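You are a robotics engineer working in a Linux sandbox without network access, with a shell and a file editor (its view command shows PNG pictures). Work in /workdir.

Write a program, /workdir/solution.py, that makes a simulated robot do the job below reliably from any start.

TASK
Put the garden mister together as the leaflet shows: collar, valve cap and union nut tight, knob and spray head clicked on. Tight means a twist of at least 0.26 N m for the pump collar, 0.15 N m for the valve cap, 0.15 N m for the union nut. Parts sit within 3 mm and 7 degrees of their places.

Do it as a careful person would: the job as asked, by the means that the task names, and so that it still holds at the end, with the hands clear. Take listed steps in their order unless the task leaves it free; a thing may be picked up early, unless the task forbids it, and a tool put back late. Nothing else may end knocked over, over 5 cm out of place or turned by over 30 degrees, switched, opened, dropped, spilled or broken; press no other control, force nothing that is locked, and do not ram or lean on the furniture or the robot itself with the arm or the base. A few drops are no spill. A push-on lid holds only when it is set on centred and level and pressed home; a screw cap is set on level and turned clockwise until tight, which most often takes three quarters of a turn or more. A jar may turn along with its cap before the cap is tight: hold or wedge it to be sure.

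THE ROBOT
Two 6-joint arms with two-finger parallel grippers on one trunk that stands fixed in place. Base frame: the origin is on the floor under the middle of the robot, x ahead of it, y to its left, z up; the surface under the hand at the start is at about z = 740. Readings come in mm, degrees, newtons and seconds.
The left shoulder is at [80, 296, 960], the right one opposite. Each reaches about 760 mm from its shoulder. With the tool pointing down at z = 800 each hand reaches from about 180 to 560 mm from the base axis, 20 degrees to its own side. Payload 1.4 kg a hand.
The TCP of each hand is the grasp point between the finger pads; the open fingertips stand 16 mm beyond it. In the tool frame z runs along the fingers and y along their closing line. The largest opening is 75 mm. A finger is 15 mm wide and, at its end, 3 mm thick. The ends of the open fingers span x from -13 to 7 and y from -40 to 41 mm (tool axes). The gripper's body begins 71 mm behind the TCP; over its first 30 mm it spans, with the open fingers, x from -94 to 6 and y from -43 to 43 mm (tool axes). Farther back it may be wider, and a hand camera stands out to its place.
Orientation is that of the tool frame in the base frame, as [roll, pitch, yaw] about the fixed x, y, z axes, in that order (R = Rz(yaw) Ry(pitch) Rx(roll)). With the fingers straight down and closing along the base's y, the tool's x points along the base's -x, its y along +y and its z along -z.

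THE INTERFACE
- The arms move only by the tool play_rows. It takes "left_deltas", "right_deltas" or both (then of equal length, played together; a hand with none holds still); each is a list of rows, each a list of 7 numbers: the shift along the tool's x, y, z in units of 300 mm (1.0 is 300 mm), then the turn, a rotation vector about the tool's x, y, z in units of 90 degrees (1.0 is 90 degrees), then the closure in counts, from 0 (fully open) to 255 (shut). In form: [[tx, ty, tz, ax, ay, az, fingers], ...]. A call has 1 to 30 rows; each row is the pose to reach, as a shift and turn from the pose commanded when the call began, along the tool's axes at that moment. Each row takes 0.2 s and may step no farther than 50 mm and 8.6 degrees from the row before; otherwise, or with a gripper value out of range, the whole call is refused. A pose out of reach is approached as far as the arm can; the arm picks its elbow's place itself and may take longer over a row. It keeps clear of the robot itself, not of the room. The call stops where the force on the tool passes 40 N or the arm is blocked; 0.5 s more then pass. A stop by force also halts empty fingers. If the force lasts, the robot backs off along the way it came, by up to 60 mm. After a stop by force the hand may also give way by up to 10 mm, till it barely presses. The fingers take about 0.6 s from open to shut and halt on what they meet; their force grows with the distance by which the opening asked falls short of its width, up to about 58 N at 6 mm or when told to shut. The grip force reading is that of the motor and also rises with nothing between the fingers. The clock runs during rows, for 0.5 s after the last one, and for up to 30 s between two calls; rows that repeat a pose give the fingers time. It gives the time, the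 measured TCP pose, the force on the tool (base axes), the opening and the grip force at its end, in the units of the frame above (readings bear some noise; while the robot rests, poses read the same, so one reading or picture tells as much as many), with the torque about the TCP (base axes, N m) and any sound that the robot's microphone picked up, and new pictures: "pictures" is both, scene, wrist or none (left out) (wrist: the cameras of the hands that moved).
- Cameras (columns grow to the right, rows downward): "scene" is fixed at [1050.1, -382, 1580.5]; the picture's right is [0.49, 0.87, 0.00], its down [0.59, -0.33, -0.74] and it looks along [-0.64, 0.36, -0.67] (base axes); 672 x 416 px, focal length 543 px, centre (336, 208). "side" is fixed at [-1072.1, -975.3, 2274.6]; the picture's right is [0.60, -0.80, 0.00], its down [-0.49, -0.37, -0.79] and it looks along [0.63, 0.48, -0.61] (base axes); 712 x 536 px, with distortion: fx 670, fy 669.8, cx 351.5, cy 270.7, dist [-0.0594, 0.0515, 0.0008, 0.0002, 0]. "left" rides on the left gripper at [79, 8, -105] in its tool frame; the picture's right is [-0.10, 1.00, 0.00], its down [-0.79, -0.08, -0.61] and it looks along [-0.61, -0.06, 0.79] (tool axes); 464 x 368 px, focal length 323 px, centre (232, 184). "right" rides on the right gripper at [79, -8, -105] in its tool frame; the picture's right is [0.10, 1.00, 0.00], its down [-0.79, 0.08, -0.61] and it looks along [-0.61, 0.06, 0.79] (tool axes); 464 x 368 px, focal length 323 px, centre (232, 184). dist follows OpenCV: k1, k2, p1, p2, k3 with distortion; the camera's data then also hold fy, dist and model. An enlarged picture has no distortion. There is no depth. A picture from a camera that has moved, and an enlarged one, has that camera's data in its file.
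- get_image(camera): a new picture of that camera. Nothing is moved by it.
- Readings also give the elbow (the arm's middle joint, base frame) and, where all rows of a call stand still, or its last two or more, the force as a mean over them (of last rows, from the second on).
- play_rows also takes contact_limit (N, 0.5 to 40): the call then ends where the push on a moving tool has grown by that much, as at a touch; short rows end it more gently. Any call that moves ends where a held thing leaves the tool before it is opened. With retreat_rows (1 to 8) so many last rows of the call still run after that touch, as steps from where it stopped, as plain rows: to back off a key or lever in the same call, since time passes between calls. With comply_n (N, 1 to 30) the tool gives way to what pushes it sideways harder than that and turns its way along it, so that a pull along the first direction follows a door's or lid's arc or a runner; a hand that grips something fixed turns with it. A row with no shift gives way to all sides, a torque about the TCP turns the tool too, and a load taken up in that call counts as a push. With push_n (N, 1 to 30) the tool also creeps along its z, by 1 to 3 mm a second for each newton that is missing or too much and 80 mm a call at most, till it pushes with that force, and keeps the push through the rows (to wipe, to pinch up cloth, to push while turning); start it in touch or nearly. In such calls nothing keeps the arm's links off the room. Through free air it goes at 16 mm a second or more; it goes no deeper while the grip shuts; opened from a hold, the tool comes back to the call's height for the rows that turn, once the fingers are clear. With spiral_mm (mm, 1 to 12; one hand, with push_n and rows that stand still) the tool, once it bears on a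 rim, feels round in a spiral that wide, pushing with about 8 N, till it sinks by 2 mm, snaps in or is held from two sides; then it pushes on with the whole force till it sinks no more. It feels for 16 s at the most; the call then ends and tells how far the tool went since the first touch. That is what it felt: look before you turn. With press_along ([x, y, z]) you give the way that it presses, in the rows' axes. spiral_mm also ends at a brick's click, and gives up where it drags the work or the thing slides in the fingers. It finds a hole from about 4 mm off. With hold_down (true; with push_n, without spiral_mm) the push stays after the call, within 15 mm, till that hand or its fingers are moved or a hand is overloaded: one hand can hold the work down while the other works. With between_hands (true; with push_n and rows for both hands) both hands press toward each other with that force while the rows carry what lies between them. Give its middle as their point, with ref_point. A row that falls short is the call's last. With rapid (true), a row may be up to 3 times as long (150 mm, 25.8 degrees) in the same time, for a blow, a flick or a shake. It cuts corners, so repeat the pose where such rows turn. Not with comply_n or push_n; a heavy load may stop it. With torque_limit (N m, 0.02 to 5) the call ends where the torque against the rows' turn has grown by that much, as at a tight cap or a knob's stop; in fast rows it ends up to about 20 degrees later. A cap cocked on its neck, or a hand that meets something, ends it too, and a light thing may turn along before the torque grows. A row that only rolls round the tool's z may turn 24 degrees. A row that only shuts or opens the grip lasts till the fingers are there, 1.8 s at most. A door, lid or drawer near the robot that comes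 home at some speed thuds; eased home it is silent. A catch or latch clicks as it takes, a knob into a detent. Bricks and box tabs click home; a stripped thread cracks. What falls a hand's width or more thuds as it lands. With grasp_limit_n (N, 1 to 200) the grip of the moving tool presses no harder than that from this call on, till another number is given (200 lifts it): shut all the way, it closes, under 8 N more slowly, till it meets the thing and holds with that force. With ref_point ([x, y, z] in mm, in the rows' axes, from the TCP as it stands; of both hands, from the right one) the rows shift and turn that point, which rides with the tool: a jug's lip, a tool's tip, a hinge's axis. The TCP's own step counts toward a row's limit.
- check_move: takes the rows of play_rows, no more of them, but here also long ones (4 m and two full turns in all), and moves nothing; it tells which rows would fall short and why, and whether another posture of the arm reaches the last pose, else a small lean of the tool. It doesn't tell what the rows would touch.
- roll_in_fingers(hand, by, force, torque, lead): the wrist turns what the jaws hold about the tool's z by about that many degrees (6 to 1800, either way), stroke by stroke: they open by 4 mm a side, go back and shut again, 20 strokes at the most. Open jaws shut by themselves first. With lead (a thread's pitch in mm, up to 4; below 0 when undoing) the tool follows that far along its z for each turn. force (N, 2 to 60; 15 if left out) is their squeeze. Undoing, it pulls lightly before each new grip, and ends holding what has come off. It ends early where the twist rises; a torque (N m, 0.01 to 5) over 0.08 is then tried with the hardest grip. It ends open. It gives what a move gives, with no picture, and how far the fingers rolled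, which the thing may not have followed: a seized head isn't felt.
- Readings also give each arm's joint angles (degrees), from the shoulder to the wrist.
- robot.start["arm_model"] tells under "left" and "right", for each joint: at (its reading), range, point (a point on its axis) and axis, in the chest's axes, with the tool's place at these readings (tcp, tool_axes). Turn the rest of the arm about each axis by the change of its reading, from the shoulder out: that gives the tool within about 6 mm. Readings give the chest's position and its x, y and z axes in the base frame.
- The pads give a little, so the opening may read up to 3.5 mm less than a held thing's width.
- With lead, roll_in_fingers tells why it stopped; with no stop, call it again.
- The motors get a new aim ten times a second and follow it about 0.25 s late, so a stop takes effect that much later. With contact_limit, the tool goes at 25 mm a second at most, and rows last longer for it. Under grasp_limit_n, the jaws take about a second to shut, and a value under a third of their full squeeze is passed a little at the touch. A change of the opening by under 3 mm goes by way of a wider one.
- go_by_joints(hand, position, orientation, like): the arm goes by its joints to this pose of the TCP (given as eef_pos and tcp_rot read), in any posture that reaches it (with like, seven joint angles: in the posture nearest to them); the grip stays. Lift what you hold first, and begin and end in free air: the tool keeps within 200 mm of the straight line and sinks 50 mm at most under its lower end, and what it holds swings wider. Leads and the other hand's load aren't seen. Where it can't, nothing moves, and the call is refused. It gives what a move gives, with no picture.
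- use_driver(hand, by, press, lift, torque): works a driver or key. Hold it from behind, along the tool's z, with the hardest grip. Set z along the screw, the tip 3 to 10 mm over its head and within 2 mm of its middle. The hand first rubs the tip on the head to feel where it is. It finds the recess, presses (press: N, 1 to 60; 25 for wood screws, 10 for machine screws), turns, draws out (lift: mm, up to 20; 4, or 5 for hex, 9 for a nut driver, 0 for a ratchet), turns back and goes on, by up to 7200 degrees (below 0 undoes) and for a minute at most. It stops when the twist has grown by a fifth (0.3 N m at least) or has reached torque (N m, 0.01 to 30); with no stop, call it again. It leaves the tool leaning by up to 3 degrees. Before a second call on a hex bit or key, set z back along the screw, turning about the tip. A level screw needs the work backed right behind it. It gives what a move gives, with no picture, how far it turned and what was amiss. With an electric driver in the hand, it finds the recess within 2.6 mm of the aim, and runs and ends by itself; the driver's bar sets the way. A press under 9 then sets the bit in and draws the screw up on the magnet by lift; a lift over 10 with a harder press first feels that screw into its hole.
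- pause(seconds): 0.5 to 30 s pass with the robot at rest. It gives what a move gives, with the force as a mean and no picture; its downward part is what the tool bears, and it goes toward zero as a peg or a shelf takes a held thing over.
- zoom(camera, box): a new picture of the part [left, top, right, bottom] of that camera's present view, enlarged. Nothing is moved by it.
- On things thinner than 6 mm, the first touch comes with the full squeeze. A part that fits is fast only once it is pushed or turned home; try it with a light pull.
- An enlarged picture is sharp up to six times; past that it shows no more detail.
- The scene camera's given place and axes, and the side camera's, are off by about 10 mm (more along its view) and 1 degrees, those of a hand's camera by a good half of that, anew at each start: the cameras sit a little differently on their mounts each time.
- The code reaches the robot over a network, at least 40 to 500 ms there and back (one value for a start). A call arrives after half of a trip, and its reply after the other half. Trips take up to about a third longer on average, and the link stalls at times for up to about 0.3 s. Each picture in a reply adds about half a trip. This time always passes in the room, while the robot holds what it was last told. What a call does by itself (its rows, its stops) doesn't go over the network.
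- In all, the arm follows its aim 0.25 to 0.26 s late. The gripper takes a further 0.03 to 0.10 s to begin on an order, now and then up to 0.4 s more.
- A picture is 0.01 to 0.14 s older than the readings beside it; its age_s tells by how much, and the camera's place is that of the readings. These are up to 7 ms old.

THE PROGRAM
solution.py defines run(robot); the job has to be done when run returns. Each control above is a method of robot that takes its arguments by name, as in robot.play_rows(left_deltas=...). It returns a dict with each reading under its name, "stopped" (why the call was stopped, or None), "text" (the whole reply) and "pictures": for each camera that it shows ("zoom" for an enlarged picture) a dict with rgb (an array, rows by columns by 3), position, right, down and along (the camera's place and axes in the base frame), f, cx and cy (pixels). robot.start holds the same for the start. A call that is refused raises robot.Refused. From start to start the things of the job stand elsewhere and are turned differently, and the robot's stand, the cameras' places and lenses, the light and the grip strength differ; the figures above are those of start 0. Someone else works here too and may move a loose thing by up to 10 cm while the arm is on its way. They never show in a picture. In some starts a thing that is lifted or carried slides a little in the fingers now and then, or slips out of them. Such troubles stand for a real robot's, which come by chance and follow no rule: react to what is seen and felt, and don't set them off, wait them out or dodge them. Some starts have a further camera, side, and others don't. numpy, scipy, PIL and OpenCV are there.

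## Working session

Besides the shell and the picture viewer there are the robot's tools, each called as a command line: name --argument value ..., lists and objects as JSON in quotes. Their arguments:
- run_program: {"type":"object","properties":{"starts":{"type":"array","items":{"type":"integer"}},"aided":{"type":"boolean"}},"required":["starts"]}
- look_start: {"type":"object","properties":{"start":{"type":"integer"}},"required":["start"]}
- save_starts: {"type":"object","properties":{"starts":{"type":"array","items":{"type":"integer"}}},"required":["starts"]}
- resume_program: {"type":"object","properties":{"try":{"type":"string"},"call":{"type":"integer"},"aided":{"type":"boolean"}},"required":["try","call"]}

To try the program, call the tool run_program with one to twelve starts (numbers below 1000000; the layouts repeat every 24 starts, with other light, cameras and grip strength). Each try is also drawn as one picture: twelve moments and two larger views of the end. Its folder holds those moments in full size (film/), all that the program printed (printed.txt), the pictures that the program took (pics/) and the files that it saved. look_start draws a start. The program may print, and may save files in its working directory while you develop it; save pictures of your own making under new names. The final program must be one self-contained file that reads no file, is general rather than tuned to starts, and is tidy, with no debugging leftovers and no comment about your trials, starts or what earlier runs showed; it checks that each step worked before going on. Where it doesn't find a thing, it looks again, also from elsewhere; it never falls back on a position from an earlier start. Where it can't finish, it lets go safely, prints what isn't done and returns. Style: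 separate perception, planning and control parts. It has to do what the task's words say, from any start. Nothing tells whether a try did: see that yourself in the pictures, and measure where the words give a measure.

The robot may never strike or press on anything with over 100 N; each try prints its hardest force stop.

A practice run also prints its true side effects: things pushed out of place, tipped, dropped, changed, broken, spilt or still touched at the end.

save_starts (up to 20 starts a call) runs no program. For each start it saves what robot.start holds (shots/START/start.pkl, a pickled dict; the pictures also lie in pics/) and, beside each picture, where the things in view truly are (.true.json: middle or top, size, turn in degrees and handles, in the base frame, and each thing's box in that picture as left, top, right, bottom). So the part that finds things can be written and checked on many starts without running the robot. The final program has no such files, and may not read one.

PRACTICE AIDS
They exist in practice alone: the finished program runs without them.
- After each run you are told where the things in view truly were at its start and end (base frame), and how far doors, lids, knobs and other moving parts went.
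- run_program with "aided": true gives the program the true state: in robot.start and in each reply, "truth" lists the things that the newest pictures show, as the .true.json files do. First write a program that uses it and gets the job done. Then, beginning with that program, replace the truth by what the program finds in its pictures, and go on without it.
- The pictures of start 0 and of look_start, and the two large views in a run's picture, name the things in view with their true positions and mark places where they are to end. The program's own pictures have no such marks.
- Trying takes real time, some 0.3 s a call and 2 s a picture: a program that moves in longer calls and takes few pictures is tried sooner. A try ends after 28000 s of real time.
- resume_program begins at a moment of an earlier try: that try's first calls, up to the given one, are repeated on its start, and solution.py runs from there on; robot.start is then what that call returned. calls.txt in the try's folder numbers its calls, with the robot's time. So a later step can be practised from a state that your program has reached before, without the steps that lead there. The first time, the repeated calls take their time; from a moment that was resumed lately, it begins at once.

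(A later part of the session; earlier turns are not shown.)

```bash
cd /workdir && cat src/c_arm.py src/d_vision.py
```

```text
# ======================================================================================
# Model of the arms and hands
# ======================================================================================

SHOULDER_OFFSET, UPPER_ARM, FOREARM, WRIST_LINK = 20.0, 264.0, 252.24, 74.0
ELBOW_STRAIGHT = 13.8 * DEG
WRIST_IN_TOOL = np.array([-44.02, 0.0, -166.25])
JOINT_LOW = np.array([-100, -70, 26, -86, -75, -114]) * DEG
JOINT_HIGH = np.array([100, 112, 168, 86, 75, 114]) * DEG
FULL_OPENING = 75.0

# Edges of a finger that its own camera sees against the background, as (x, distance from the pad, z).
FINGER_EDGES = ([(6.5, 2.72, 16), (6.5, 6.8, -7.5)], [(6.5, 0, 16), (-3.5, 0, 16), (-19, 0, 1.1)])
# Convex pieces of a finger, in the same terms.
FINGER_PIECES = (
    [(7, 0, 16.3), (7, 3, 16.3), (-4, 0, 16.3), (-4, 3, 16.3), (7, 0, -8), (7, 7.3, -8), (-29, 0, -8), (-29, 7.3, -8)],
    [(7, 0, -8), (7, 7.3, -8), (-29, 0, -8), (-29, 7.3, -8), (7, 0, -46), (7, 26, -46), (-50, 0, -23),
     (-50, 15, -23), (-50, 0, -46), (-50, 26, -46)],
    [(-50, 0, -23), (-50, 15, -23), (-94, 0, -33), (-94, 20, -33), (-50, 0, -46), (-50, 26, -46), (-94, 0, -46),
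     (-94, 26, -46)],
    box((-94, 7), (0, 26), (-46, -62)),
)
# Boxes of the rest of the hand: rails, motor and wrist, camera stalk.
HAND_BOXES = (((-94, 7), (-46, 46), (-92, -60)), ((-94, -10), (-34, 34), (-250, -92)), ((-10, 80), (-14, 14), (-128, -112)))
CAMERA_HOUSING = box((-16, 16), (-16, 16), (-32, 1))


def arm_base(hand):
    return np.array([60.0, 300.0 if hand == "left" else -300.0, 960.0])


def forward(hand, q):
    """Tool poses for joint angles (..., 6)."""
    swing, q2, q3, q4, q5, q6 = np.moveaxis(q, -1, 0)
    upper = np.pi / 2 - q2
    fore = upper - q3 + ELBOW_STRAIGHT
    pitch = np.pi - q2 - q3 - q4
    out = SHOULDER_OFFSET + UPPER_ARM * np.cos(upper) + FOREARM * np.cos(fore) + WRIST_LINK * np.sin(pitch)
    up = UPPER_ARM * np.sin(upper) + FOREARM * np.sin(fore) - WRIST_LINK * np.cos(pitch)
    wrist = arm_base(hand) + np.stack([out * np.cos(swing), out * np.sin(swing), up], -1)
    R = about(2, swing) @ about(1, -pitch) @ about(0, q5) @ hand_rotation(q6, 0)
    return pose(wrist - R @ WRIST_IN_TOOL, R)


def inverse(hand, T):
    """Joint angles for tool poses. Out of reach, the elbow comes out straight."""
    wrist = apply(T, WRIST_IN_TOOL) - arm_base(hand)
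    swing = bearing(wrist)
    R = about(2, -swing) @ T[..., :3, :3]
    pitch = np.arctan2(R[..., 0, 2], -R[..., 2, 2])
    q5 = np.arcsin(np.clip(R[..., 1, 2], -1, 1))
    rest = about(0, -q5) @ about(1, pitch) @ R
    q6 = np.arctan2(-rest[..., 1, 0], -rest[..., 0, 0])
    out = np.hypot(wrist[..., 0], wrist[..., 1]) - SHOULDER_OFFSET - WRIST_LINK * np.sin(pitch)
    up = wrist[..., 2] + WRIST_LINK * np.cos(pitch)
    bend = np.arccos(np.clip((out ** 2 + up ** 2 - UPPER_ARM ** 2 - FOREARM ** 2) / (2 * UPPER_ARM * FOREARM), -1, 1))
    upper = np.arctan2(up, out) + np.arctan2(FOREARM * np.sin(bend), UPPER_ARM + FOREARM * np.cos(bend))
    q2, q3 = np.pi / 2 - upper, bend + ELBOW_STRAIGHT
    return np.stack([swing, q2, q3, wrap(np.pi - q2 - q3 - pitch), q5, q6], -1)


def nominal_mount(hand):
    """The hand camera (right, down, along) in the tool frame."""
    s = 1.0 if hand == "left" else -1.0
    axes = np.array([[-0.098 * s, 0.9952, 0], [-0.7871, -0.0774 * s, -0.612], [-0.6091, -0.06 * s, 0.7908]]).T
    return pose([79.4, 8 * s, -105], Rotation.from_matrix(axes).as_matrix())


def finger_points(points, side, opening):
    points = np.array(points, float)
    points[:, 1] = side * (points[:, 1] + opening / 2)
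    return points


def hand_pieces(hand, opening):
    """Corner points of the convex pieces of a hand, in the tool frame, fingers first."""
    pieces = [finger_points(p, side, opening) for p in FINGER_PIECES for side in (-1, 1)]
    return pieces + [box(*ranges) for ranges in HAND_BOXES] + [apply(nominal_mount(hand), CAMERA_HOUSING)]


class ArmModel:
    """Turns the pose that the motors read into the true one, and back.

    The errors are: six joint zeros, a shift of the base, the seat of the hand (shift, turn) and three sags.
    """

    ERROR_SPREAD = np.r_[np.array([1, 1.2, 1.2, 4, 2, 1.5]) * DEG, 18, 8, 6, [1.5] * 3, [0.4 * DEG] * 3, [0.5 * DEG] * 3]

    USUAL_ERRORS = np.zeros(18)

    def __init__(self, hand):
        self.hand = hand
        self.errors = self.USUAL_ERRORS
        self.mount = nominal_mount(hand)

    @staticmethod
    def _joint_errors(q, errors):
        fore = np.sin(q[..., 1] + q[..., 2] - ELBOW_STRAIGHT)
        loads = np.stack([np.sin(q[..., 1]) + 0.7 * fore - 1, fore - 1, np.sin(q[..., 1:4].sum(-1))], -1)
        return errors[:6] + (errors[15:] * loads) @ np.eye(6)[1:4]

    @staticmethod
    def _seat(errors):
        return pose(errors[9:12], rotation(errors[12:15]))

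    def tool(self, q, errors=None):
        """The true tool pose at read joint angles."""
        e = self.errors if errors is None else errors
        return pose(e[6:9]) @ forward(self.hand, q + self._joint_errors(q, e)) @ self._seat(e)

    def joints(self, T):
        """The joint angles to be read when the tool is truly at T."""
        e = self.errors
        true = inverse(self.hand, pose(-e[6:9]) @ T @ invert(self._seat(e)))
        return true - self._joint_errors(true - e[:6], e)

    def slack(self, T):
        """How far the joints stay from their limits at tool poses T; below zero where out of reach."""
        q = self.joints(T)
        miss = np.linalg.norm(self.tool(q)[..., :3, 3] - T[..., :3, 3], axis=-1)
        return np.where(miss < 0.5, np.minimum(q - JOINT_LOW, JOINT_HIGH - q).min(-1), -1.0)


# ======================================================================================
# Perception: fitting a model to the edges of a picture
# ======================================================================================
# A small motion of a body is a twist: three shifts, then three turns about its origin.

PICTURE_SIZE = np.array([464, 368])
EDGE_CONTRAST = 0.05


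def spread(shift, turn, rise=None, spin=None):
    """A covariance of twists; `rise` and `spin` are along and about the vertical."""
    return np.diag(np.square([shift, shift, shift if rise is None else rise, turn, turn, turn if spin is None else spin]))


def moved(T, twist):
    return pose(T[:3, 3] + twist[:3], rotation(twist[3:]) @ T[:3, :3])


def twist_between(A, B):
    return np.concatenate([B[..., :3, 3] - A[..., :3, 3],
                           rotation_vector(B[..., :3, :3] @ np.swapaxes(A[..., :3, :3], -1, -2))], -1)


def carry(source, goal):
    """The matrix that turns a twist about one point into the same motion as a twist about another."""
    out = np.eye(6)
    out[:3, 3:] = np.cross(np.eye(3), goal - source).T
    return out


def saturate(contrast, level=EDGE_CONTRAST):
    return contrast ** 2 / (contrast ** 2 + level ** 2)


def camera_pose(picture):
    axes = np.column_stack([picture[k] for k in ("right", "down", "along")])
    return pose(picture["position"], Rotation.from_matrix(axes).as_matrix())


class View:
    """A hand camera's picture, with the camera's best known pose and the bodies that may hide things in it."""

    def __init__(self, picture, hand, joints, camera, screens=()):
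        self.hand, self.joints, self.camera, self.screens = hand, joints, camera, list(screens)
        self.f, self.centre = picture["f"], np.array([picture["cx"], picture["cy"]]) - 0.5
        self.picture = picture
        self.image = cv2.GaussianBlur(np.asarray(picture["rgb"], np.float32), (0, 0), 0.7)
        self.size = np.array(self.image.shape[1::-1])

    @property
    def eye(self):
        return self.camera[:3, 3]

    def local(self, points):
        return (points - self.eye) @ self.camera[:3, :3]

    def project(self, points):
        local = self.local(points)
        return self.centre + self.f * local[..., :2] / np.maximum(local[..., 2:], 1.0)

    def rays(self, pixels):
        flat = (pixels - self.centre) / self.f
        return np.concatenate([flat, np.ones_like(flat[..., :1])], -1) @ self.camera[:3, :3].T

    def frames(self, pixels, margin=3):
        return ((pixels > margin) & (pixels < self.size - 1 - margin)).all(-1)

    def shows(self, points, screens=()):
        seen = self.frames(self.project(points))
        for body in [*self.screens, *screens]:
            if seen.any():
                seen[seen] = ~body.blocks(self.eye, points[seen])
        return seen

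    def pixel_motion(self, points, origin):
        """How the pixels of points move with a twist about the origin: (n, 2, 6)."""
        local, axes = self.local(points), self.camera[:3, :3].T
        shift = self.f / local[:, 2, None, None] * (axes[:2] - (local[:, :2] / local[:, 2:])[:, :, None] * axes[2])
        return np.concatenate([shift, np.cross((points - origin)[:, None], shift)], -1)

    def edges_across(self, pixels, normals, reach, count=4):
        """The offsets and strengths of the strongest edges along each normal."""
        steps = np.arange(-int(reach) - 2, int(reach) + 3.0)
        lines = pixels[:, None] + steps[:, None] * normals[:, None]
        along = normals[:, None, ::-1] * [1, -1]
        values = np.mean([cv2.remap(self.image, (lines + k * along).astype(np.float32), None, cv2.INTER_LINEAR,
                                    borderMode=cv2.BORDER_REPLICATE) for k in (-1.5, 0, 1.5)], 0)
        change = (values[:, 2:] - values[:, :-2]) / 2
        slope = np.linalg.norm(change, axis=-1)
        before, here, after = slope[:, :-2], slope[:, 1:-1], slope[:, 2:]
        peak = (here > before) & (here >= after)
        offsets = steps[2:-2] + peak * 0.5 * (before - after) / np.minimum(before - 2 * here + after, -1e-6)
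        strengths = peak * saturate(np.linalg.norm(change / (values[:, 1:-1] + 25), axis=-1)[:, 1:-1])
        best = np.argsort(-strengths, 1)[:, :count]
        return np.take_along_axis(offsets, best, 1), np.take_along_axis(strengths, best, 1)

    @cached_property
    def edge_maps(self):
        """For eight directions of the normal: how much of an edge there is at each pixel."""
        gx, gy = (cv2.Sobel(self.image, cv2.CV_32F, *order) / 8 / (self.image + 25) for order in ((1, 0), (0, 1)))
        xx, xy, yy = (gx * gx).sum(-1), (gx * gy).sum(-1), (gy * gy).sum(-1)
        maps = []
        for angle in np.arange(8) * np.pi / 8:
            c, s = float(np.cos(angle)), float(np.sin(angle))
            across = c * c * xx + 2 * c * s * xy + s * s * yy
            maps.append(across / (across + 4 * (xx + yy - across) + EDGE_CONTRAST ** 2))
        return maps

    def widened_edge_maps(self, width):
        kernel = np.ones((int(width) | 1,) * 2, np.uint8)
        return np.stack([cv2.GaussianBlur(cv2.dilate(m, kernel), (0, 0), 0.35 * width) for m in self.edge_maps])


def direction_bins(tangents):
    return np.round(np.arctan2(tangents[..., 0], -tangents[..., 1]) / (np.pi / 8)).astype(int) % 8


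@dataclass
class Sighting:
    """A body's fitted pose, and what the picture alone says about twists from there."""

    view: View
    pose: np.ndarray
    information: np.ndarray
    pull: np.ndarray
    quality: float
    share: float


def visible_outline(view, body, screens, spacing):
    depth = max(view.local(body.pose[:3, 3])[2], 80)
    points, tangents = body.outline(view.eye, spacing * depth / view.f)
    seen = view.shows(points, screens)
    motion = view.pixel_motion(points[seen], body.pose[:3, 3])
    tangents = unit(np.einsum("nij,nj->ni", motion[..., :3], tangents[seen]) + 1e-9)
    return points[seen], tangents, motion, seen.mean()


def coarse_twists(view, body, prior, screens, count=3):
    """The best few twists on a grid over the ways in which the prior lets the outline move most."""
    points, tangents, motion, _ = visible_outline(view, body, screens, 6)
    if len(points) < 12:
        return [], 0
    keep = np.linspace(0, len(points) - 1, min(len(points), 120)).astype(int)
    points, tangents, motion = points[keep], tangents[keep], motion[keep]
    root = np.linalg.cholesky(prior)
    across = np.einsum("ni,nij->nj", tangents[:, ::-1] * [1, -1], motion) @ root
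    _, sizes, modes = np.linalg.svd(across / np.sqrt(len(points)), full_matrices=False)
    step = 1.5
    while np.prod(2 * np.floor(3 * sizes / step) + 1) > 12000:
        step *= 1.2
    axes = [np.arange(-np.floor(3 * s / step), np.floor(3 * s / step) + 1) * step / max(s, 1e-6) for s in sizes]
    grid = np.stack(np.meshgrid(*axes), -1).reshape(-1, 6)
    grid = grid[(grid ** 2).sum(1) < 13]
    twists = grid @ modes @ root.T
    origin = body.pose[:3, 3]
    places = view.project(apply(pose(origin + twists[:, :3], rotation(twists[:, 3:])), points - origin))
    places = np.clip(places + 0.5, 0, view.size - 1).astype(int)
    scores = view.widened_edge_maps(1.6 * step)[direction_bins(tangents), places[..., 1], places[..., 0]].mean(1)
    scores -= 0.005 * (grid ** 2).sum(1)
    found = []
    while len(found) < count and scores.max() > 0:
        best = scores.argmax()
        found.append(twists[best])
        scores[np.linalg.norm((grid - grid[best]) * sizes, axis=1) < 2.1 * step] = 0
    return found, step


def refine(view, body, prior, screens, twist, blur):
    """Draws the outline onto the edges near it, with ever less tolerance."""
    stiffness = invert(prior)
    for tolerance in np.geomspace(max(blur, 1.5), 0.8, 5):
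        T = moved(body.pose, twist)
        points, tangents, motion, share = visible_outline(view, Body(body.pieces, T), screens, 4)
        if len(points) < 15:
            return None
        normals = tangents[:, ::-1] * [1, -1]
        offsets, strengths = view.edges_across(view.project(points), normals, 3 * tolerance + 1)
        J, change = np.einsum("ni,nij->nj", normals, motion), np.zeros(6)
        for _ in range(3):
            match = strengths * np.exp(-0.5 * ((offsets - (J @ change)[:, None]) / tolerance) ** 2)
            weights = match / (match.sum(1, keepdims=True) + 0.3) / tolerance ** 2 / max(3, len(J) / 40)
            information, pull = (J.T * weights.sum(1)) @ J, J.T @ (weights * offsets).sum(1)
            change = np.linalg.solve(information + stiffness, pull - stiffness @ twist)
        twist = twist + change
    quality = match.max(1).mean() - 0.004 * twist @ stiffness @ twist
    return Sighting(view, moved(body.pose, twist), information, pull - information @ change, quality, share)


def sight(view, body, prior, screens=()):
    """Finds a body near its expected pose; `prior` is the covariance of its twist from there."""
    twists, step = coarse_twists(view, body, prior, screens)
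    found = [refine(view, body, prior, screens, twist, 1.3 * step) for twist in twists]
    return max(filter(None, found), key=lambda s: s.quality, default=None)


@lru_cache(maxsize=200)
def hand_blocks(hand, opening):
    return [(Block(piece, 0.8), pose()) for piece in hand_pieces(hand, opening)[:-2]]


def hand_body(hand, opening, T):
    return Body(hand_blocks(hand, round(2 * opening) / 2), T)


def fuse(T, prior, sightings):
    """The pose and its covariance, from an expected pose and sightings of it."""
    covariance = invert(invert(prior) + sum(s.information for s in sightings))
    return moved(T, covariance @ sum(s.information @ twist_between(T, s.pose) + s.pull for s in sightings)), covariance


def fit_mount(views, opening):
    """The camera's pose on the hand, from views of the open fingers whose camera is given in the tool frame."""
    lever = carry(views[0].eye, np.zeros(3))
    prior = lever @ spread(6, 0.5 * DEG) @ lever.T
    edges = [(Wire(finger_points(edge, side, opening)), pose()) for edge in FINGER_EDGES for side in (-1, 1)]
    best = []
    for guess in filter(None, [sight(view, Body(edges, pose()), prior) for view in views]):
        found = [refine(view, Body(edges, guess.pose), spread(1, 0.3 * DEG), (), np.zeros(6), 2) for view in views]
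        best = max(best, [s for s in found if s and s.quality > 0.5], key=lambda ss: sum(s.quality for s in ss))
    if len(best) < 2:
        raise Trouble("the fingers do not show in the hand's camera")
    return invert(fuse(pose(), prior, best)[0]) @ views[0].camera
```

```bash
cd /workdir && cat src/e_detect.py src/f_scene.py src/k_control.py dev/e6.py dev/off2.py dev/tankfit.py
```

```text
# ======================================================================================
# Perception: finding parts that stand on the table
# ======================================================================================

WORK_AREA = np.array([[230, -680], [900, 680]])
COLOURS = ("red", "orange", "brass", "green", "white", "black", "steel")


def ramp(value, zero, one):
    return np.clip((value - zero) / (one - zero), 0, 1)


def colour_maps(view):
    """For each colour, how well each pixel fits it."""
    red, green, blue = np.log(view.image + 8).transpose(2, 0, 1)
    warm, cool = red - green, blue - green
    light = np.maximum(np.maximum(red, green), blue)
    around = cv2.medianBlur(np.uint8(light * 45), 61) / np.float32(45)
    neutral = ramp(abs(warm - 0.05), 0.4, 0.2) * ramp(abs(cool + 0.03), 0.4, 0.22)
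    glitter = np.sqrt(cv2.GaussianBlur((light - cv2.GaussianBlur(light, (0, 0), 2)) ** 2, (0, 0), 2))
    return np.stack([
        ramp(warm, 0.35, 0.7) * ramp(cool, -0.7, -0.4),
        ramp(cool, -0.45, -0.8) * ramp(warm, -0.05, 0.1),
        ramp(cool - 0.3 * warm, -0.15, -0.55) * ramp(warm, -0.3, -0.1),
        ramp(warm + 1.5 * cool, -0.25, -0.6) * ramp(warm, -0.15, -0.35),
        neutral * ramp(light - around, -0.7, -0.2),
        ramp(light - around, -0.05, -0.45) * ramp(abs(warm), 0.55, 0.3) * ramp(abs(cool), 0.55, 0.3),
        ramp(glitter, 0.04, 0.14) * ramp(warm, 0.5, 0.25) * ramp(cool, -0.5, -0.25)])


@lru_cache(maxsize=None)
def template(kind, elevation_deg):
    """Points on the edges, on the faces and around a part's round shape, as seen from +x at that elevation."""
    elevation = elevation_deg * DEG
    eye = kind.centre + 350 * np.array([np.cos(elevation), 0, np.sin(elevation)])
    body = Body([(kind.shape, pose())], pose())
    points, tangents = body.outline(eye, 2)
    keep = np.linspace(0, len(points) - 1, 70).astype(int)
    angles = (np.arange(8) + 0.5) * np.pi / 4
    spots = np.concatenate([r * heading(angles) + z * UP for r, z, _ in kind.colours])
    colours = np.repeat([COLOURS.index(c) for _, _, c in kind.colours], len(angles))
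    seen = ~body.blocks(eye, spots)
    aside = unit(np.cross(tangents, eye - points))
    around = np.concatenate([points + side * 6 * aside for side in (-1, 1)])
    for shift in (0, 4, -4):
        around = around[~body.blocks(eye, 2 * (around + shift * unit(around - kind.centre)) - eye)]
    around = around[np.linspace(0, len(around) - 1, 24).astype(int)]
    return points[keep], tangents[keep], spots[seen], colours[seen], around


class Finder:
    """Scores places on the table by how well a part there would explain a picture's edges and colours."""

    def __init__(self, view):
        self.view, self.colours, self.edges = view, colour_maps(view), view.widened_edge_maps(3)
        self.clutter = self.edges.mean(0, keepdims=True)
        pixels = np.stack(np.meshgrid(*(np.arange(1.0, n, 2) for n in view.size)), -1)
        self.pixels = pixels.reshape(-1, 2)
        coarse = pixels[1::2, 1::2]
        clear = view.shows(view.eye + 260 * view.rays(coarse.reshape(-1, 2))).reshape(coarse.shape[:2])
        self.clear = cv2.resize(np.uint8(clear), tuple(view.size), interpolation=cv2.INTER_NEAREST)

    def mean(self, maps, layers, pixels):
        """Mean of the maps over each row of pixels; what cannot be seen counts for a little less."""
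        x, y = np.moveaxis(np.clip(pixels + 0.5, 0, self.view.size - 1).astype(int), -1, 0)
        clear = self.clear[y, x]
        return (maps[layers, y, x] * clear).sum(-1) / np.maximum(clear.sum(-1), 0.8 * clear.shape[-1])

    def score(self, kind, feet):
        view, scores = self.view, np.zeros(len(feet))
        to_eye = unit(view.eye - feet - kind.centre)
        poses = pose(feet, about(2, bearing(to_eye)))
        elevations = np.rint(np.arcsin(to_eye[:, 2]) / DEG / 8).astype(int) * 8
        for elevation in np.unique(elevations):
            points, tangents, spots, colours, around = template(kind, elevation)
            group = np.flatnonzero(elevations == elevation)
            colour = self.mean(self.colours, colours, view.project(apply(poses[group], spots)))
            group, colour = group[colour > 0.3], colour[colour > 0.3]
            pixels, ahead = (view.project(apply(poses[group], p)) for p in (points, points + tangents))
            edges = self.mean(self.edges, direction_bins(ahead - pixels), pixels)
            pixels = view.project(apply(poses[group], around))
            if kind.colours[0][2] != "white":
                colour -= 0.6 * self.mean(self.colours, colours[0], pixels)
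            scores[group] = np.sqrt(np.maximum(colour, 0)) * (edges - 0.5 * self.mean(self.clutter, 0, pixels))
        return scores

    def best_turn(self, kind, foot):
        """The pose and score of a part that is not round, turned so that its extras and marks fit best."""
        view = self.view
        poses = pose(foot, about(2, np.arange(0, 360, 3) * DEG))
        spots = np.array([m[:3] for m in kind.marks], float)
        colours = np.array([COLOURS.index(m[3]) for m in kind.marks])
        scores = sum(self.mean(self.colours, c, view.project(apply(poses, spots[colours == c])))
                     for c in np.unique(colours)) / 4
        for i in np.flatnonzero(scores > 0.5 * scores.max()):
            points, tangents = Body(kind.extras, poses[i]).outline(view.eye, 5)
            pixels = view.project(points)
            scores[i] += self.mean(self.edges, direction_bins(view.project(points + tangents) - pixels), pixels)
        return poses[scores.argmax()], scores.max()

    def find(self, kind, near=None, within=np.inf, count=3):
        """The best places as (score, pose)."""
        view, foot_z = self.view, TABLE_Z if kind is TANK else (TABLE_Z + TRAY_Z) / 2
        rays = view.rays(self.pixels)
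        depth = (foot_z + kind.centre[2] - view.eye[2]) / np.minimum(rays[:, 2], -1e-3)
        feet = view.eye + depth[:, None] * rays - kind.centre
        keep = (depth > 60) & (depth < 650) & ((feet[:, :2] > WORK_AREA[0]) & (feet[:, :2] < WORK_AREA[1])).all(1)
        if near is not None:
            keep &= np.linalg.norm(feet[:, :2] - near[:2], axis=1) < within
        feet = feet[keep]
        scores, found = self.score(kind, feet), []
        while len(found) < count and scores.max(initial=0) > 0.2:
            score, foot = scores.max(), feet[scores.argmax()]
            T, turn_score = self.best_turn(kind, foot) if kind.marks else (pose(foot), score)
            found.append((np.sqrt(score * turn_score), T))
            scores[np.linalg.norm(feet - foot, axis=1) < 2 * kind.radius] = 0
        return sorted(found, key=lambda f: -f[0])


TRAY_SIZE, TRAY_RIM_Z = np.array([330.0, 260.0]), 753.0
LEAFLET_WIDTH, LEAFLET_LENGTH, LEAFLET_LEAN = 420.0, 300.0, 38 * DEG


def find_furniture(finders, tank):
    """Poses of the two trays and of the leaflet's lower edge, from where the table's blue is covered."""
    cell = 3.0
    x, y = np.meshgrid(np.arange(100, 1000, cell), np.arange(-780, 780, cell), indexing="ij")
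    ground = np.stack([x, y, np.full_like(x, 747)], -1)
    blueness = {hand: np.full(x.shape, np.nan) for hand in HANDS}
    for finder in finders:
        view = finder.view
        pixels = view.project(ground).astype(np.float32)
        seen = (cv2.remap(finder.clear, pixels, None, cv2.INTER_NEAREST) > 0) & (unit(view.eye - ground)[..., 2] > 0.45)
        colour = np.log(cv2.remap(view.image, pixels, None, cv2.INTER_LINEAR) + 8)
        blueness[view.hand][seen] = np.fmax(blueness[view.hand], colour[..., 2] - colour[..., 0])[seen]
    covered = np.fmin(*(2 * ramp(b - np.nanpercentile(b[(x > 330) & (abs(y) < 560)], 70), -0.15, -0.4) - 1
                        for b in blueness.values()))
    covered = np.nan_to_num(covered).astype(np.float32)

    def best_place(half_size, allowed, open_back=False):
        found = []
        offsets = np.stack(np.meshgrid(*[np.arange(-85, 86) * cell] * 2, indexing="ij"), -1)
        for yaw in np.arange(-16, 17) * DEG:
            local = offsets @ about(2, yaw)[:2, :2]
            outside = (abs(local) - half_size).max(-1)
            kernel = -np.sign(outside) * (abs(outside) < 18) * (local[..., 0] < (0 if open_back else np.inf))
            scores = np.where(allowed, cv2.filter2D(covered, -1, np.float32(kernel), borderType=cv2.BORDER_CONSTANT), -1e9)
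            found.append((scores.max(), pose([x.flat[scores.argmax()], y.flat[scores.argmax()], TABLE_Z], about(2, yaw))))
        return max(found, key=lambda f: f[0])[1]

    trays = [best_place(TRAY_SIZE / 2, (side * (y - tank[1]) > 150) & (x < 700)) for side in (1, -1)]
    leaflet = best_place([50, LEAFLET_WIDTH / 2], (x > tank[0] + 130) & (abs(y - tank[1]) < 200), open_back=True)
    return trays, leaflet @ pose([-50, 0, 0])


# ======================================================================================
# Perception: the map of the parts, and the arms' errors that go with it
# ======================================================================================


@dataclass(eq=False)
class Landmark:
    """An upright part at one place: x, y, z of its foot and its turn."""

    kind: Kind
    state: np.ndarray

    @property
    def pose(self):
        return pose(self.state[:3], about(2, self.state[3]))

    @property
    def body(self):
        return self.kind.body(self.pose)


class Measurement:
    """A sighting in the camera's own axes, with weights that allow for the play in the arm."""

    def __init__(self, landmark, sighting):
        view = sighting.view
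        self.landmark, self.hand, self.joints = landmark, view.hand, view.joints
        self.pose = invert(view.camera) @ sighting.pose
        to_camera = np.kron(np.eye(2), view.camera[:3, :3].T)
        covariance = invert(sighting.information + invert(spread(100, 1)))
        self.offset = to_camera @ covariance @ sighting.pull
        ray = self.pose[:3, 3]
        play = spread(0.7 + 0.002 * np.linalg.norm(ray), 0.5 * DEG)
        play[:3, :3] += 0.008 ** 2 * np.outer(ray, ray)
        self.weights = invert(np.linalg.cholesky(to_camera @ covariance @ to_camera.T + play))


class Scene:
    """Where the loose parts stand. Every sighting also sharpens the models of the arms."""

    def __init__(self):
        self.arms = {hand: ArmModel(hand) for hand in HANDS}
        self.standing = {}
        self.measurements = []

    def place(self, kind, T):
        self.standing[kind] = Landmark(kind, np.append(T[:3, 3], bearing(T[:3, 0]) if kind.marks else 0))

    def note(self, kind, sighting):
        self.measurements.append(Measurement(self.standing[kind], sighting))

    def camera(self, hand, joints):
        return self.arms[hand].tool(joints) @ self.arms[hand].mount

    def solve(self, rounds=4):
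        """Adjusts the arms' errors and the landmarks to all measurements, giving outliers little weight."""
        data = self.measurements
        marks = list(dict.fromkeys(m.landmark for m in data))
        mark_of = np.array([marks.index(m.landmark) for m in data])
        hand_of = np.array([HANDS.index(m.hand) for m in data])
        joints, seen, offsets, weights = (np.array([getattr(m, key) for m in data])
                                          for key in ("joints", "pose", "offset", "weights"))
        errors, states = np.array([self.arms[h].errors for h in HANDS]), np.array([m.state for m in marks])
        spreads = [[50, 50, 0.3, 0.2] if m.kind is TANK else [50, 50, 2.2, 0.2 if m.kind.marks else 1e-4] for m in marks]
        stiffness = np.concatenate([ArmModel.ERROR_SPREAD] * 2 + spreads) ** -2.0
        floors = np.array([TABLE_Z if m.kind is TANK else (TABLE_Z + TRAY_Z) / 2 for m in marks])

        def residuals(errors, states):
            cameras = np.empty((len(data), 4, 4))
            for i, arm in enumerate(self.arms.values()):
                cameras[hand_of == i] = arm.tool(joints[hand_of == i], errors[i]) @ arm.mount
            expected = invert(cameras) @ pose(states[:, :3], about(2, states[:, 3]))[mark_of]
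            return np.einsum("nij,nj->ni", weights, twist_between(seen, expected) - offsets)

        for _ in range(rounds):
            r, rows = residuals(errors, states), np.arange(len(data))
            J = np.zeros((len(data), 6, len(stiffness)))
            for i, nudge in enumerate(np.eye(errors.shape[1]) * 1e-5):
                J[rows, :, hand_of * len(nudge) + i] = (residuals(errors + nudge, states) - r) * 1e5
            for i, nudge in enumerate(np.eye(4) * 1e-5):
                J[rows, :, errors.size + mark_of * 4 + i] = (residuals(errors, states + nudge) - r) * 1e5
            misfit = (r ** 2).sum(1)
            trust = np.repeat(1 / (1 + misfit / max(9, 2 * np.median(misfit))), 6)
            J = J.reshape(len(trust), -1)
            off = np.concatenate([(errors - ArmModel.USUAL_ERRORS).ravel(), np.outer(states[:, 2] - floors, [0, 0, 1, 0]).ravel()])
            step = np.linalg.solve((J.T * trust) @ J + np.diag(stiffness), -J.T @ (trust * r.ravel()) - stiffness * off)
            errors = errors + step[:errors.size].reshape(errors.shape)
            states = states + step[errors.size:].reshape(states.shape)
        for arm, e in zip(self.arms.values(), errors):
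            arm.errors = e
        for mark, state in zip(marks, states):
            mark.state = state
        return misfit


def picture_prior(view, kind, T, doubt):
    """The covariance of a pose that was read off this picture, with the camera's pose in doubt by that angle."""
    centre = apply(T, kind.centre)
    ray = centre - view.eye
    prior = spread(0.004 * np.linalg.norm(ray), doubt, spin=4 * DEG if kind.marks else 1e-3)
    prior[:3, :3] += (0.01 + 0.6 * doubt) ** 2 * np.outer(ray, ray)
    lever = carry(centre, T[:3, 3])
    return lever @ prior @ lever.T


# ======================================================================================
# Control: the link to the robot
# ======================================================================================


def read_pose(reply, hand):
    return pose(reply[f"{hand}_eef_pos"], Rotation.from_euler("xyz", reply[f"{hand}_tcp_rot"], degrees=True).as_matrix())


def eased(count):
    """Fractions of a way that start and end gently."""
    t = np.arange(1, count + 1) / count
    return 0.5 * t + 0.5 * t * t * (3 - 2 * t)


class Link:
    """Moves the arms in true poses and hands back pictures as views."""

    def __init__(self, robot, arms):
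        self.robot, self.arms, self.reply = robot, arms, robot.start
        self.closure = dict.fromkeys(HANDS, 0.0)
        self.given_mount = {h: invert(read_pose(self.reply, h)) @ camera_pose(self.reply["pictures"][h]) for h in HANDS}

    def joints(self, hand):
        return inverse(hand, read_pose(self.reply, hand))

    def tool(self, hand):
        return self.arms[hand].tool(self.joints(hand))

    def opening(self, hand):
        return self.reply[f"{hand}_width"]

    def play(self, paths, **options):
        """Plays joint paths of equal length, given by hand. Returns whether they ran to their end."""
        options.setdefault("pictures", "none")
        for first in range(0, len(next(iter(paths.values()))), 30):
            rows = {}
            for hand, path in paths.items():
                steps = invert(read_pose(self.reply, hand)) @ forward(hand, path[first:first + 30])
                rows[f"{hand}_deltas"] = np.column_stack([steps[:, :3, 3] / 300, rotation_vector(steps[:, :3, :3]) / (90 * DEG),
                                                          np.full(len(steps), self.closure[hand])]).tolist()
            self.reply = self.robot.play_rows(**rows, **options)
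            if self.reply["stopped"]:
                return False
        return True

    def swing(self, routes, **options):
        """Goes by the joints through the stops of each hand's route."""
        paths = {}
        for hand, stops in routes.items():
            stops = np.array([self.joints(hand), *stops])
            fine = np.concatenate([np.linspace(a, b, 20) for a, b in zip(stops[:-1], stops[1:])])
            poses = forward(hand, fine)
            steps = twist_between(poses[:-1], poses[1:])
            effort = np.maximum(np.linalg.norm(steps[:, :3], axis=1) / 30, np.linalg.norm(steps[:, 3:], axis=1) / (5.5 * DEG))
            paths[hand] = fine, np.append(0, np.cumsum(np.maximum(effort, abs(np.diff(fine, axis=0)).max(1) / (6 * DEG))))
        fractions = np.append(eased(int(max(effort[-1] for _, effort in paths.values())) + 2), 1)
        return self.play({hand: np.column_stack([np.interp(fractions * effort[-1], effort, column) for column in fine.T])
                          for hand, (fine, effort) in paths.items()}, **options)

    def slide(self, hand, goal, step=15.0, **options):
        """Goes to a pose in a straight line, by about `step` mm a row."""
        shift, turn = distance(self.tool(hand), goal)
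        count = int(max(shift / step, turn / (4 * DEG))) + 1
        return self.play({hand: self.arms[hand].joints(blend(self.tool(hand), goal, np.append(eased(count), 1)))}, **options)

    def settle(self, hand, goal, tolerance=0.6):
        """Takes up what the soft joints fall short of a pose."""
        for _ in range(3):
            shift, turn = distance(self.tool(hand), goal)
            if shift + 60 * turn < tolerance or not self.slide(hand, goal):
                break

    def set_opening(self, hand, opening):
        """The opening for the rows that follow."""
        self.closure[hand] = float(255 * (1 - np.clip(opening / FULL_OPENING, 0, 1)))

    def grip(self, hand, opening, **options):
        self.set_opening(hand, opening)
        self.play({hand: np.tile(self.joints(hand), (2, 1))}, **options)
        return self.opening(hand)

    def as_view(self, hand, picture):
        arm = self.arms[hand]
        joints = inverse(hand, camera_pose(picture) @ invert(self.given_mount[hand]))
        hands = [hand_body(h, self.opening(h), arm.tool(joints) if h == hand else self.tool(h)) for h in HANDS]
        return View(picture, hand, joints, arm.tool(joints) @ arm.mount, hands)

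    def view(self, hand):
        return self.as_view(hand, self.robot.get_image(camera=hand)["pictures"][hand])

    def closeup(self, hand, points, margin):
        """An enlarged view of some points and `margin` mm around them, or None if they are out of sight."""
        lens = self.robot.start["pictures"][hand]
        local = apply(invert(self.tool(hand) @ self.arms[hand].mount), points)
        pixels = [lens["cx"], lens["cy"]] + lens["f"] * local[:, :2] / np.maximum(local[:, 2:], 1)
        pad = margin * lens["f"] / max(local[:, 2].min(), 50)
        low, high = np.maximum(pixels.min(0) - pad, 0), np.minimum(pixels.max(0) + pad, PICTURE_SIZE)
        if (high - low < 8).any():
            return None
        size = PICTURE_SIZE * np.clip(((high - low) / PICTURE_SIZE).max(), 1 / 5.9, 0.99)
        corner = np.clip((low + high - size) / 2, 0, PICTURE_SIZE - size)
        reply = self.robot.zoom(camera=hand, box=np.append(corner, corner + size).tolist())
        return self.as_view(hand, reply["pictures"]["zoom"])


import pickle
SURVEY=((30,200,960,-30),(30,260,1000,-55),(15,380,960,-30),(0,440,1000,-30),(0,320,960,-55),(0,380,960,80),(15,440,1000,0))
def survey_pose(hand,az,r,z,turn):
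    s=1 if hand=='left' else -1; p=arm_base(hand)+r*heading(s*az*DEG); p[2]=z
    return pose(p,hand_rotation(s*(az+turn)*DEG,15*DEG))
def run(robot):
    scene=Scene(); link=Link(robot,scene.arms); log=[]
    first={h:[robot.start['pictures'][h]] for h in HANDS}
    for i,sp in enumerate(SURVEY):
        ok=link.swing({h:[scene.arms[h].joints(survey_pose(h,*sp))] for h in HANDS})
        if not ok or 'reach' in link.reply['text']: print(i,link.reply['stopped'],[l for l in link.reply['text'].split('\n') if 'reach' in l])
        for h in HANDS:
            v=link.view(h)
            if i==0:
                scene.arms[h].mount=fit_mount([View(p,h,None,link.given_mount[h]) for p in first[h]+[v.picture]],link.opening(h)); v=link.as_view(h,v.picture); link.set_opening(h,3)
            f=Finder(v); e=dict(h=h,q=v.joints,pic=v.picture,tools={g:(link.joints(g),link.opening(g)) for g in HANDS},zooms=[]); log.append(e)
            c=sorted([(sc,k.name,T) for k in KINDS for sc,T in f.find(k,count=2) if sc>(.55 if k.marks else .4)],key=lambda x:-x[0])
            for sc,n,T in c[:11]:
                k=[k for k in KINDS if k.name==n][0]
                pts=k.cloud if k is not TANK else k.cloud[k.cloud[:,2]>125]
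                z=link.closeup(h,apply(T,pts),8); e['zooms'].append((sc,n,T,z.picture,z.joints))
    pickle.dump(dict(log=log,truth=robot.start['truth'],mounts={h:a.mount for h,a in scene.arms.items()}),open('log.pkl','wb'))
from off import *
np.set_printoptions(suppress=True,linewidth=200)
KN={k.name:k for k in KINDS}
def load10(s):
    d=pickle.load(open(f'/workdir/runs/010_start{s}/log.pkl','rb')); scene=Scene()
    for h in HANDS: scene.arms[h].mount=d['mounts'][h]
    def mk(e,pic,q):
        h=e['h'];T=scene.arms[h].tool(q); return View(pic,h,q,T@scene.arms[h].mount,[hand_body(h,e['tools'][h][1],T)])
    V=[mk(e,e['pic'],e['q']) for e in d['log']]
    Z=[(i,sc,KN[n],invert(V[i].camera)@T,mk(e,pic,q)) for i,e in enumerate(d['log']) for sc,n,T,pic,q in e['zooms']]
    return scene,V,Z,true_poses(d['truth'])
def show(items,cols=4,k=1):
    ims=[];cache={}
    for s,j in items:
        if s not in cache: cache={s:load10(s)}
        scene,V,Z,TP=cache[s]; i,sc,kd,Tc,z=Z[j]; T=V[i].camera@Tc; g=sight(z,kd.body(T),picture_prior(z,kd,T,3*DEG))
        im=canvas(z,k); drawbody(im,z,kd.body(g.pose if g else T)); cv2.putText(im,f'{s},{j} {kd.name} {sc:.2f} q{g.quality if g else 0:.2f}',(2,14),0,.5,(255,255,0),1); ims.append(im)
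    grid(ims,cols)
from off2 import *
s=open('/workdir/dev/shapes.py').read(); exec(s[s.index('import lib'):s.index('R,AR=')])
R,_=pickle.load(open('/workdir/tmp/r10.pkl','rb')); AR=pickle.load(open('/workdir/tmp/arms010.pkl','rb'))
P=dict(o=25.9,b=19.2,t=139.,c=.6,d=1.5,po=11.,vb=6.7,ob=4.4,vt=133.,ot=134.,pc=.8,pd=1.1,vx=68.5,ox=68.); build=M[TANK][1]; D=[];ST=[]
for s in range(12):
    _,V,Z,TP=load10(s); scene=lib.Anchored(); scene.arms=AR[s]; recam(scene,V+[z[-1] for z in Z]); zs=[]
    for k in KINDS: scene.place(k,TP[k])
    for r,(i,sc,k,Tc,z) in zip([r for r in R if r[0]==s],Z):
        if not r[4] or r[6]<.8: continue
        if k is TANK: zs.append(z); continue
        g=sight(z,k.body(TP[k]),spread(2,.6*DEG,spin=.03))
        if g and g.quality>.45: scene.note(k,g)
    scene.solve(8); recam(scene,V+zs); ST.append(np.r_[TP[TANK][:3,3],bearing(TP[TANK][:3,0])])
    D+=[(s,v) for v in zs+[v for v in V if v.shows(apply(TP[TANK],np.array([[0,0,142.],[67,0,142],[-67,0,142]]))).sum()>=2]]
ST=np.array(ST); S0=ST.copy(); n=len(P)
for it in range(6):
    H=np.eye(n+36)*.5; G=np.zeros(n+36); Q=[]; pieces=build(**P); ims=[]
    for s,z in D:
        T0=pose(ST[s,:3],about(2,ST[s,3])); g=sight(z,Body(pieces,T0),spread(2.,.6*DEG))
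        if not g or g.quality<.3: continue
        T=g.pose; Q.append(g.quality); step=3*z.local(T[:3,3])[2]/z.f; X,t=raw(pieces,T,z.eye,step); ok=z.shows(X,[Body(pieces,T)])
        mo=z.pixel_motion(X[ok],T[:3,3]); tg=unit(np.einsum('nij,nj->ni',mo[...,:3],t[ok])); nn=tg[:,::-1]*[1,-1]; J=np.einsum('ni,nij->nj',nn,mo); cols=[]
        for name in P:
            X2=raw(build(**{**P,name:P[name]+1e-5}),T,z.eye,step)[0]; cols.append(((X2-X)[ok]*J[:,:3]).sum(1)*1e5 if X2.shape==X.shape else 0*J[:,0])
        Js=np.zeros((len(J),n+36)); Js[:,:n]=np.array(cols).T; Js[:,n+3*s:n+3*s+3]=J[:,[0,1,5]]*[1,1,.01]
        J=np.c_[J,Js]; sig=[3,2,1.4,1,.8,.8][it]; off,st=z.edges_across(z.project(X[ok]),nn,3*sig+1); mt=st*np.exp(-.5*(off/sig)**2); w=mt/(mt.sum(1,keepdims=True)+.3)*80/len(J)*(1 if z.f>400 else .2)
        h=(J.T*w.sum(1))@J; gg=J.T@(w*off).sum(1); K=invert(spread(1.,.3*DEG)); h[:6,:6]+=K; gg[:6]+=K@twist_between(T,T0)
        A=h[6:,:6]@invert(h[:6,:6]); H+=h[6:,6:]-A@h[:6,6:]; G+=gg[6:]-A@gg[:6]
        if z.f>1200 and it==5: im=canvas(z,1); drawbody(im,z,Body(pieces,T)); ims.append(im)
    d=np.linalg.solve(H,G)
    for k,x in zip(P,d): P[k]+=x
    ST[:,[0,1,3]]+=d[n:].reshape(-1,3)*[1,1,.01]
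    print(len(Q),np.median(Q).round(2),' '.join(f'{k}={x:.2f}' for k,x in P.items()))
print(np.array([np.r_[about(2,-a[3])@(a-b)[:3],(a-b)[3]/DEG] for a,b in zip(ST,S0)]).round(1).T); grid(ims[:8],4)
```

```bash
cd /workdir && sed -n 1,40p dev/shapes.py | cut -c1-260 && cat dev/off.py | cut -c1-220; sed -i 's/^P=dict(.*); build/P=dict(o=26.,b=19.2,t=139.,c=.6,d=1.4,po=11.,vb=6.7,ob=4.4,vt=132.5,ot=131.,pc=.8,pd=1.1,vx=68.,ox=68.); build/' dev/tankfit.py; rm -f tmp/v.png; cd dev; time python3 tankfit.py
```

```text
from off2 import *
import lib,inspect,re
src=inspect.getsource(Scene).replace("[50, 50, 0.3, 0.2] if m.kind is TANK else [50, 50, 2.2, 0.2 if m.kind.marks else 1e-4]","[50,50,1e-3,.2] if m.kind.marks else [1e-3,1e-3,1e-3,1e-4]").replace("class Scene","class Anchored").replace("states[:, 2] - floors",
exec(src,lib.__dict__)
I4=pose()
def port(o,b,t,c,d): return Lathe((o,120),(o,t-c),(o-c,t),(b+d,t),(b,t-d),(b,115),open_ends=True)
def L(*p,**k): return [(Lathe(*p,**k),I4)]
M={
TANK:(dict(o=24.6,b=18.45,t=142,c=1.2,d=1.3,po=10.5,vb=6.75,ob=4.25,vt=137.5,ot=137.5,pc=.8,pd=1.3,vx=67,ox=67),lambda o,b,t,c,d,po,vb,ob,vt,ot,pc,pd,vx,ox:[(port(o,b,t,c,d),I4),(port(po,vb,vt,pc,pd),pose([vx,0,0])),(port(po,ob,ot,pc,pd),pose([-ox,0,0]))]+TANK
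PIN:(dict(a=6.4,c=1.2,h=7.3,e=.55,s=2.9,t=38,k=1.),lambda a,c,h,e,s,t,k:L((0,0),(a-c,0),(a,c),(a,h),(a-e,h+e),(s,h+e),(s,t-k),(s-k,t),(0,t))),
SPRING:(dict(i=4.3,o=5.9,t=20),lambda i,o,t:L((i,0),(o,0),(o,t),(i,t),(i,0))),
CAP:(dict(o=14.2,t=21,c=1.1,i=3.55),lambda o,t,c,i:L((11,0),(o,0),(o,t-c),(o-c,t),(i,t),(i,18),(11,18),(11,0))),
NUT:(dict(o=14.3,t=25,c=1.1,i=5.),lambda o,t,c,i:L((11,0),(o,0),(o,t-c),(o-c,t),(i,t),(i,22),(11,22),(11,0))),
COLLAR:(dict(o=29.2,t=29.9,c=1.6,i=11.55,u=27),lambda o,t,c,i,u:L((25.5,0),(o,0),(o,t-c),(o-c,t),(i,t),(i,u),(25.5,u),(25.5,0))),
TUBE:(dict(s=3.85,u=109,o=9.45,t=117,c=.6,i=4.2,d=1.2),lambda s,u,o,t,c,i,d:L((s,30),(s,u),(o,u),(o,t-c),(o-c,t),(i+d,t),(i,t-d),(i,110),(0,110),open_ends=True)),
RISER:(dict(u=6,o=9.45,f=9,s=4.45,t=74,c=1.2),lambda u,o,f,s,t,c:L((0,0),(2.7,0),(3.7,1),(3.7,u),(o,u),(o,f),(s,f),(s,t-c),(s-c,t),(0,t))),
SEAL:(dict(i=18.3,o=25.1,t=8.6,u=1.5,b=.01),lambda i,o,t,u,b:L((i,b),(o,u),(o,t),(i,t),(i,b))),
BARREL:(dict(s=17.9,k=1.8,u=92.4,o=25.2,t=100,c=.65,i=15.15,d=1.5),lambda s,k,u,o,t,c,i,d:L((0,0),(s-k,0),(s,k),(s,u),(o,u),(o,t-c),(o-c,t),(i+d,t),(i,t-d),(i,5),(0,5))),
PLUNGER:(dict(o=14.8,k=1.25,h=13,e=.75,s=6,t=135,c=1.5),lambda o,k,h,e,s,t,c:L((0,0),(o-k,0),(o,k),(o,h-e),(o-e,h),(s,h),(s,t-c),(s-c,t),(0,t))),
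BUSH:(dict(a=14.6,k=1.5,u=8,o=19.6,f=10.8,s=10.7,t=24,c=.95,i=6.25),lambda a,k,u,o,f,s,t,c,i:L((i,0),(a-k,0),(a,k),(a,u),(o,u),(o,f),(s,f),(s,t-c),(s-c,t),(i,t),(i,0))),
KNOB:(dict(s=11,u=17.7,o=20.1,h=26.3,a=16.6,t=30),lambda s,u,o,h,a,t:L((6.2,0),(s,0),(s,u),(o,u),(o,h),(a,t),(0,t))),
HEAD:(dict(o=11,h=27,a=8,t=30,z=21,n=6.3,b=7,x1=25,x2=30,x3=36,tip=2),lambda o,h,a,t,z,n,b,x1,x2,x3,tip:L((4.6,0),(o,0),(o,h),(a,t),(0,t))+[(Lathe((n,10),(n,x1),(b,x1),(b,x2),(tip,x3),(0,x3),open_ends=True),pose([0,0,z],about(1,np.pi/2)))]),
}
def raw(pieces,T,eye,step):
    P=[];G=[]
    for sh,seat in pieces:
        U=T@seat
        for p,t in sh.edges(apply(invert(U),eye),step): P.append(apply(U,p));G.append(t@U[:3,:3].T)
    return np.concatenate(P),np.concatenate(G)
R,AR=pickle.load(open('/workdir/tmp/r10.pkl','rb'))
P={k:{n:float(x) for n,x in M[k][0].items()} for k in M}
for it in range(5):
    HH={k:np.zeros((len(P[k]),)*2) for k in M}; GG={k:np.zeros(len(P[k])) for k in M}; Q={k:[] for k in M}; MIS=[]
    for s in range(12):
        _,V,Z,TP=load10(s); scene=lib.Anchored(); scene.arms=AR[s]; recam(scene,V+[z[-1] for z in Z]); G=[]
        for k in KINDS: scene.place(k,TP[k])
        for r,(i,sc,k,Tc,z) in zip([r for r in R if r[0]==s],Z):
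            if not r[4] or r[6]<.8: continue
            T=V[i].camera@Tc; T=pose(T[:3,3],about(2,bearing(T[:3,0]) if k.marks else 0)); T=shifted(T,apply(V[i].camera@Tc,k.centre)-apply(T,k.centre)); T=shifted(T,(T[:3,3]-z.eye)*((TP[k][2,3]-z.eye[2])/(T[2,3]-z.eye[2])-1))
            g=sight(z,Body(M[k][1](**P[k]),T),picture_prior(z,k,T,.6*DEG)+spread(.5,0))
import sys; sys.path.insert(0,'/workdir')
from lib import *
import pickle,time
def readT(st,h): return pose(st[h+'_eef_pos'],Rotation.from_euler('xyz',st[h+'_tcp_rot'],degrees=True).as_matrix())
def load(s,run='009'):
    d=pickle.load(open(f'/workdir/runs/{run}_start{s}/log.pkl','rb')); return d['log'],d['truth']
def true_poses(truth):
    out={}
    for k in KINDS:
        t=[t for t in truth if t['name'].endswith(k.name)]
        if not t: continue
        t=t[0]; p=np.array([*t['centre'][:2],t['foot_top_z'][0]]); y=t['yaw']*DEG
        if k is TANK: out[k]=pose(p+24*heading(np.array(y)),about(2,y))
        elif k is HEAD: out[k]=pose(p-12.5*heading(np.array(y-np.pi/2)),about(2,y-np.pi/2))
        else: out[k]=pose(p)
    return out
def canvas(v,k=2): return cv2.resize((255*(np.clip(v.image,0,255)/255.)**0.7).astype(np.uint8),None,fx=k,fy=k,interpolation=cv2.INTER_CUBIC)
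def dots(im,v,px,col=(0,255,0)):
    k=im.shape[1]/v.size[0]
    for u in px: cv2.circle(im,tuple(int(x) for x in np.round((u+.5)*k-.5)),1 if k>1.5 else 0,col,-1)
def drawbody(im,v,body,col=(0,255,0),screens=()): dots(im,v,v.project(visible_outline(v,body,screens,4)[0]),col)
def grid(ims,cols,out='/workdir/tmp/v.png'):
    ims=list(ims); ims+=[0*ims[0]]*(-len(ims)%cols); cv2.imwrite(out,np.vstack([np.hstack(ims[i:i+cols]) for i in range(0,len(ims),cols)])[...,::-1])
def views_of(s):
    L,truth=load(s); arms={h:ArmModel(h) for h in HANDS}; V=[]
    for h in HANDS:
        E=[e for e in L if e['h']==h and not e.get('fingers')]; M=invert(readT(E[0]['state'],h))@camera_pose(E[0]['pic'])
        O=[e for e in E if e['state'][h+'_width']>20]
        arms[h].mount=fit_mount([View(e['pic'],h,None,M) for e in O],O[0]['state'][h+'_width'])
        for e in E:
            q=inverse(h,camera_pose(e['pic'])@invert(M)); T=arms[h].tool(q)
            V.append(View(e['pic'],h,q,T@arms[h].mount,[hand_body(h,e['state'][h+'_width'],T)])); V[-1].opening=e['state'][h+'_width']
    return V,arms,true_poses(truth)
def recam(scene,V):
    for v in V:
        T=scene.arms[v.hand].tool(v.joints); v.camera=T@scene.arms[v.hand].mount; v.screens[0].pose=T
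def calibrated(s):
    import os
    V,arms,TP=views_of(s); scene=Scene(); scene.arms=arms; F=[Finder(v) for v in V]
    for k in KINDS: scene.place(k,TP[k])
    for within,doubt,kinds in((70,3*DEG,(TANK,CAP,SEAL,KNOB,BUSH,HEAD,NUT,PLUNGER,TUBE)),(12,.5*DEG,KINDS)):
        scene.measurements=[]
        for f in F:
            for k in kinds:
                for sc,T in f.find(k,scene.standing[k].state,within,1):
                    if sc>(.55 if within>20 else .4):
                        g=sight(f.view,k.body(T),picture_prior(f.view,k,T,doubt))
                        if g and g.quality>.4: scene.note(k,g)
        mis=scene.solve(12); recam(scene,V)
    return scene,V,F,TP,mis
54 0.59 o=25.90 b=19.46 t=139.68 c=0.32 d=1.11 po=10.97 vb=6.79 ob=4.37 vt=132.56 ot=131.79 pc=0.64 pd=0.91 vx=67.82 ox=67.83
54 0.62 o=25.93 b=19.66 t=139.76 c=0.18 d=0.80 po=11.00 vb=6.78 ob=4.38 vt=132.35 ot=132.02 pc=0.61 pd=0.96 vx=67.76 ox=67.71
54 0.64 o=25.98 b=19.93 t=139.68 c=0.08 d=0.40 po=11.03 vb=6.74 ob=4.40 vt=132.21 ot=132.17 pc=0.68 pd=1.05 vx=67.71 ox=67.63
54 0.64 o=26.03 b=20.18 t=139.60 c=-0.01 d=0.12 po=11.03 vb=6.72 ob=4.40 vt=132.18 ot=132.25 pc=0.77 pd=1.10 vx=67.67 ox=67.65
54 0.67 o=26.05 b=20.25 t=139.63 c=-0.06 d=0.07 po=11.03 vb=6.72 ob=4.40 vt=132.22 ot=132.33 pc=0.79 pd=1.11 vx=67.65 ox=67.66
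54 0.67 o=26.06 b=20.25 t=139.70 c=-0.05 d=0.02 po=11.03 vb=6.72 ob=4.41 vt=132.29 ot=132.38 pc=0.79 pd=1.12 vx=67.68 ox=67.70
[[ 3.1  1.9  1.6  0.8  1.   2.4  2.   2.9  2.   2.6  1.7  0.2]
 [-1.5  0.  -0.5 -0.3  0.5 -0.5  0.9  0.3 -1.1 -0.7  0.6  0.5]
 [ 0.   0.   0.   0.   0.   0.   0.   0.   0.   0.   0.   0. ]
 [-0.2 -0.4  0.3 -0.   0.5 -0.1 -0.4 -0.1  0.2 -0.4 -0.1  0.4]]
real	0m50.614s
user	1m1.709s
sys	0m1.139s
```

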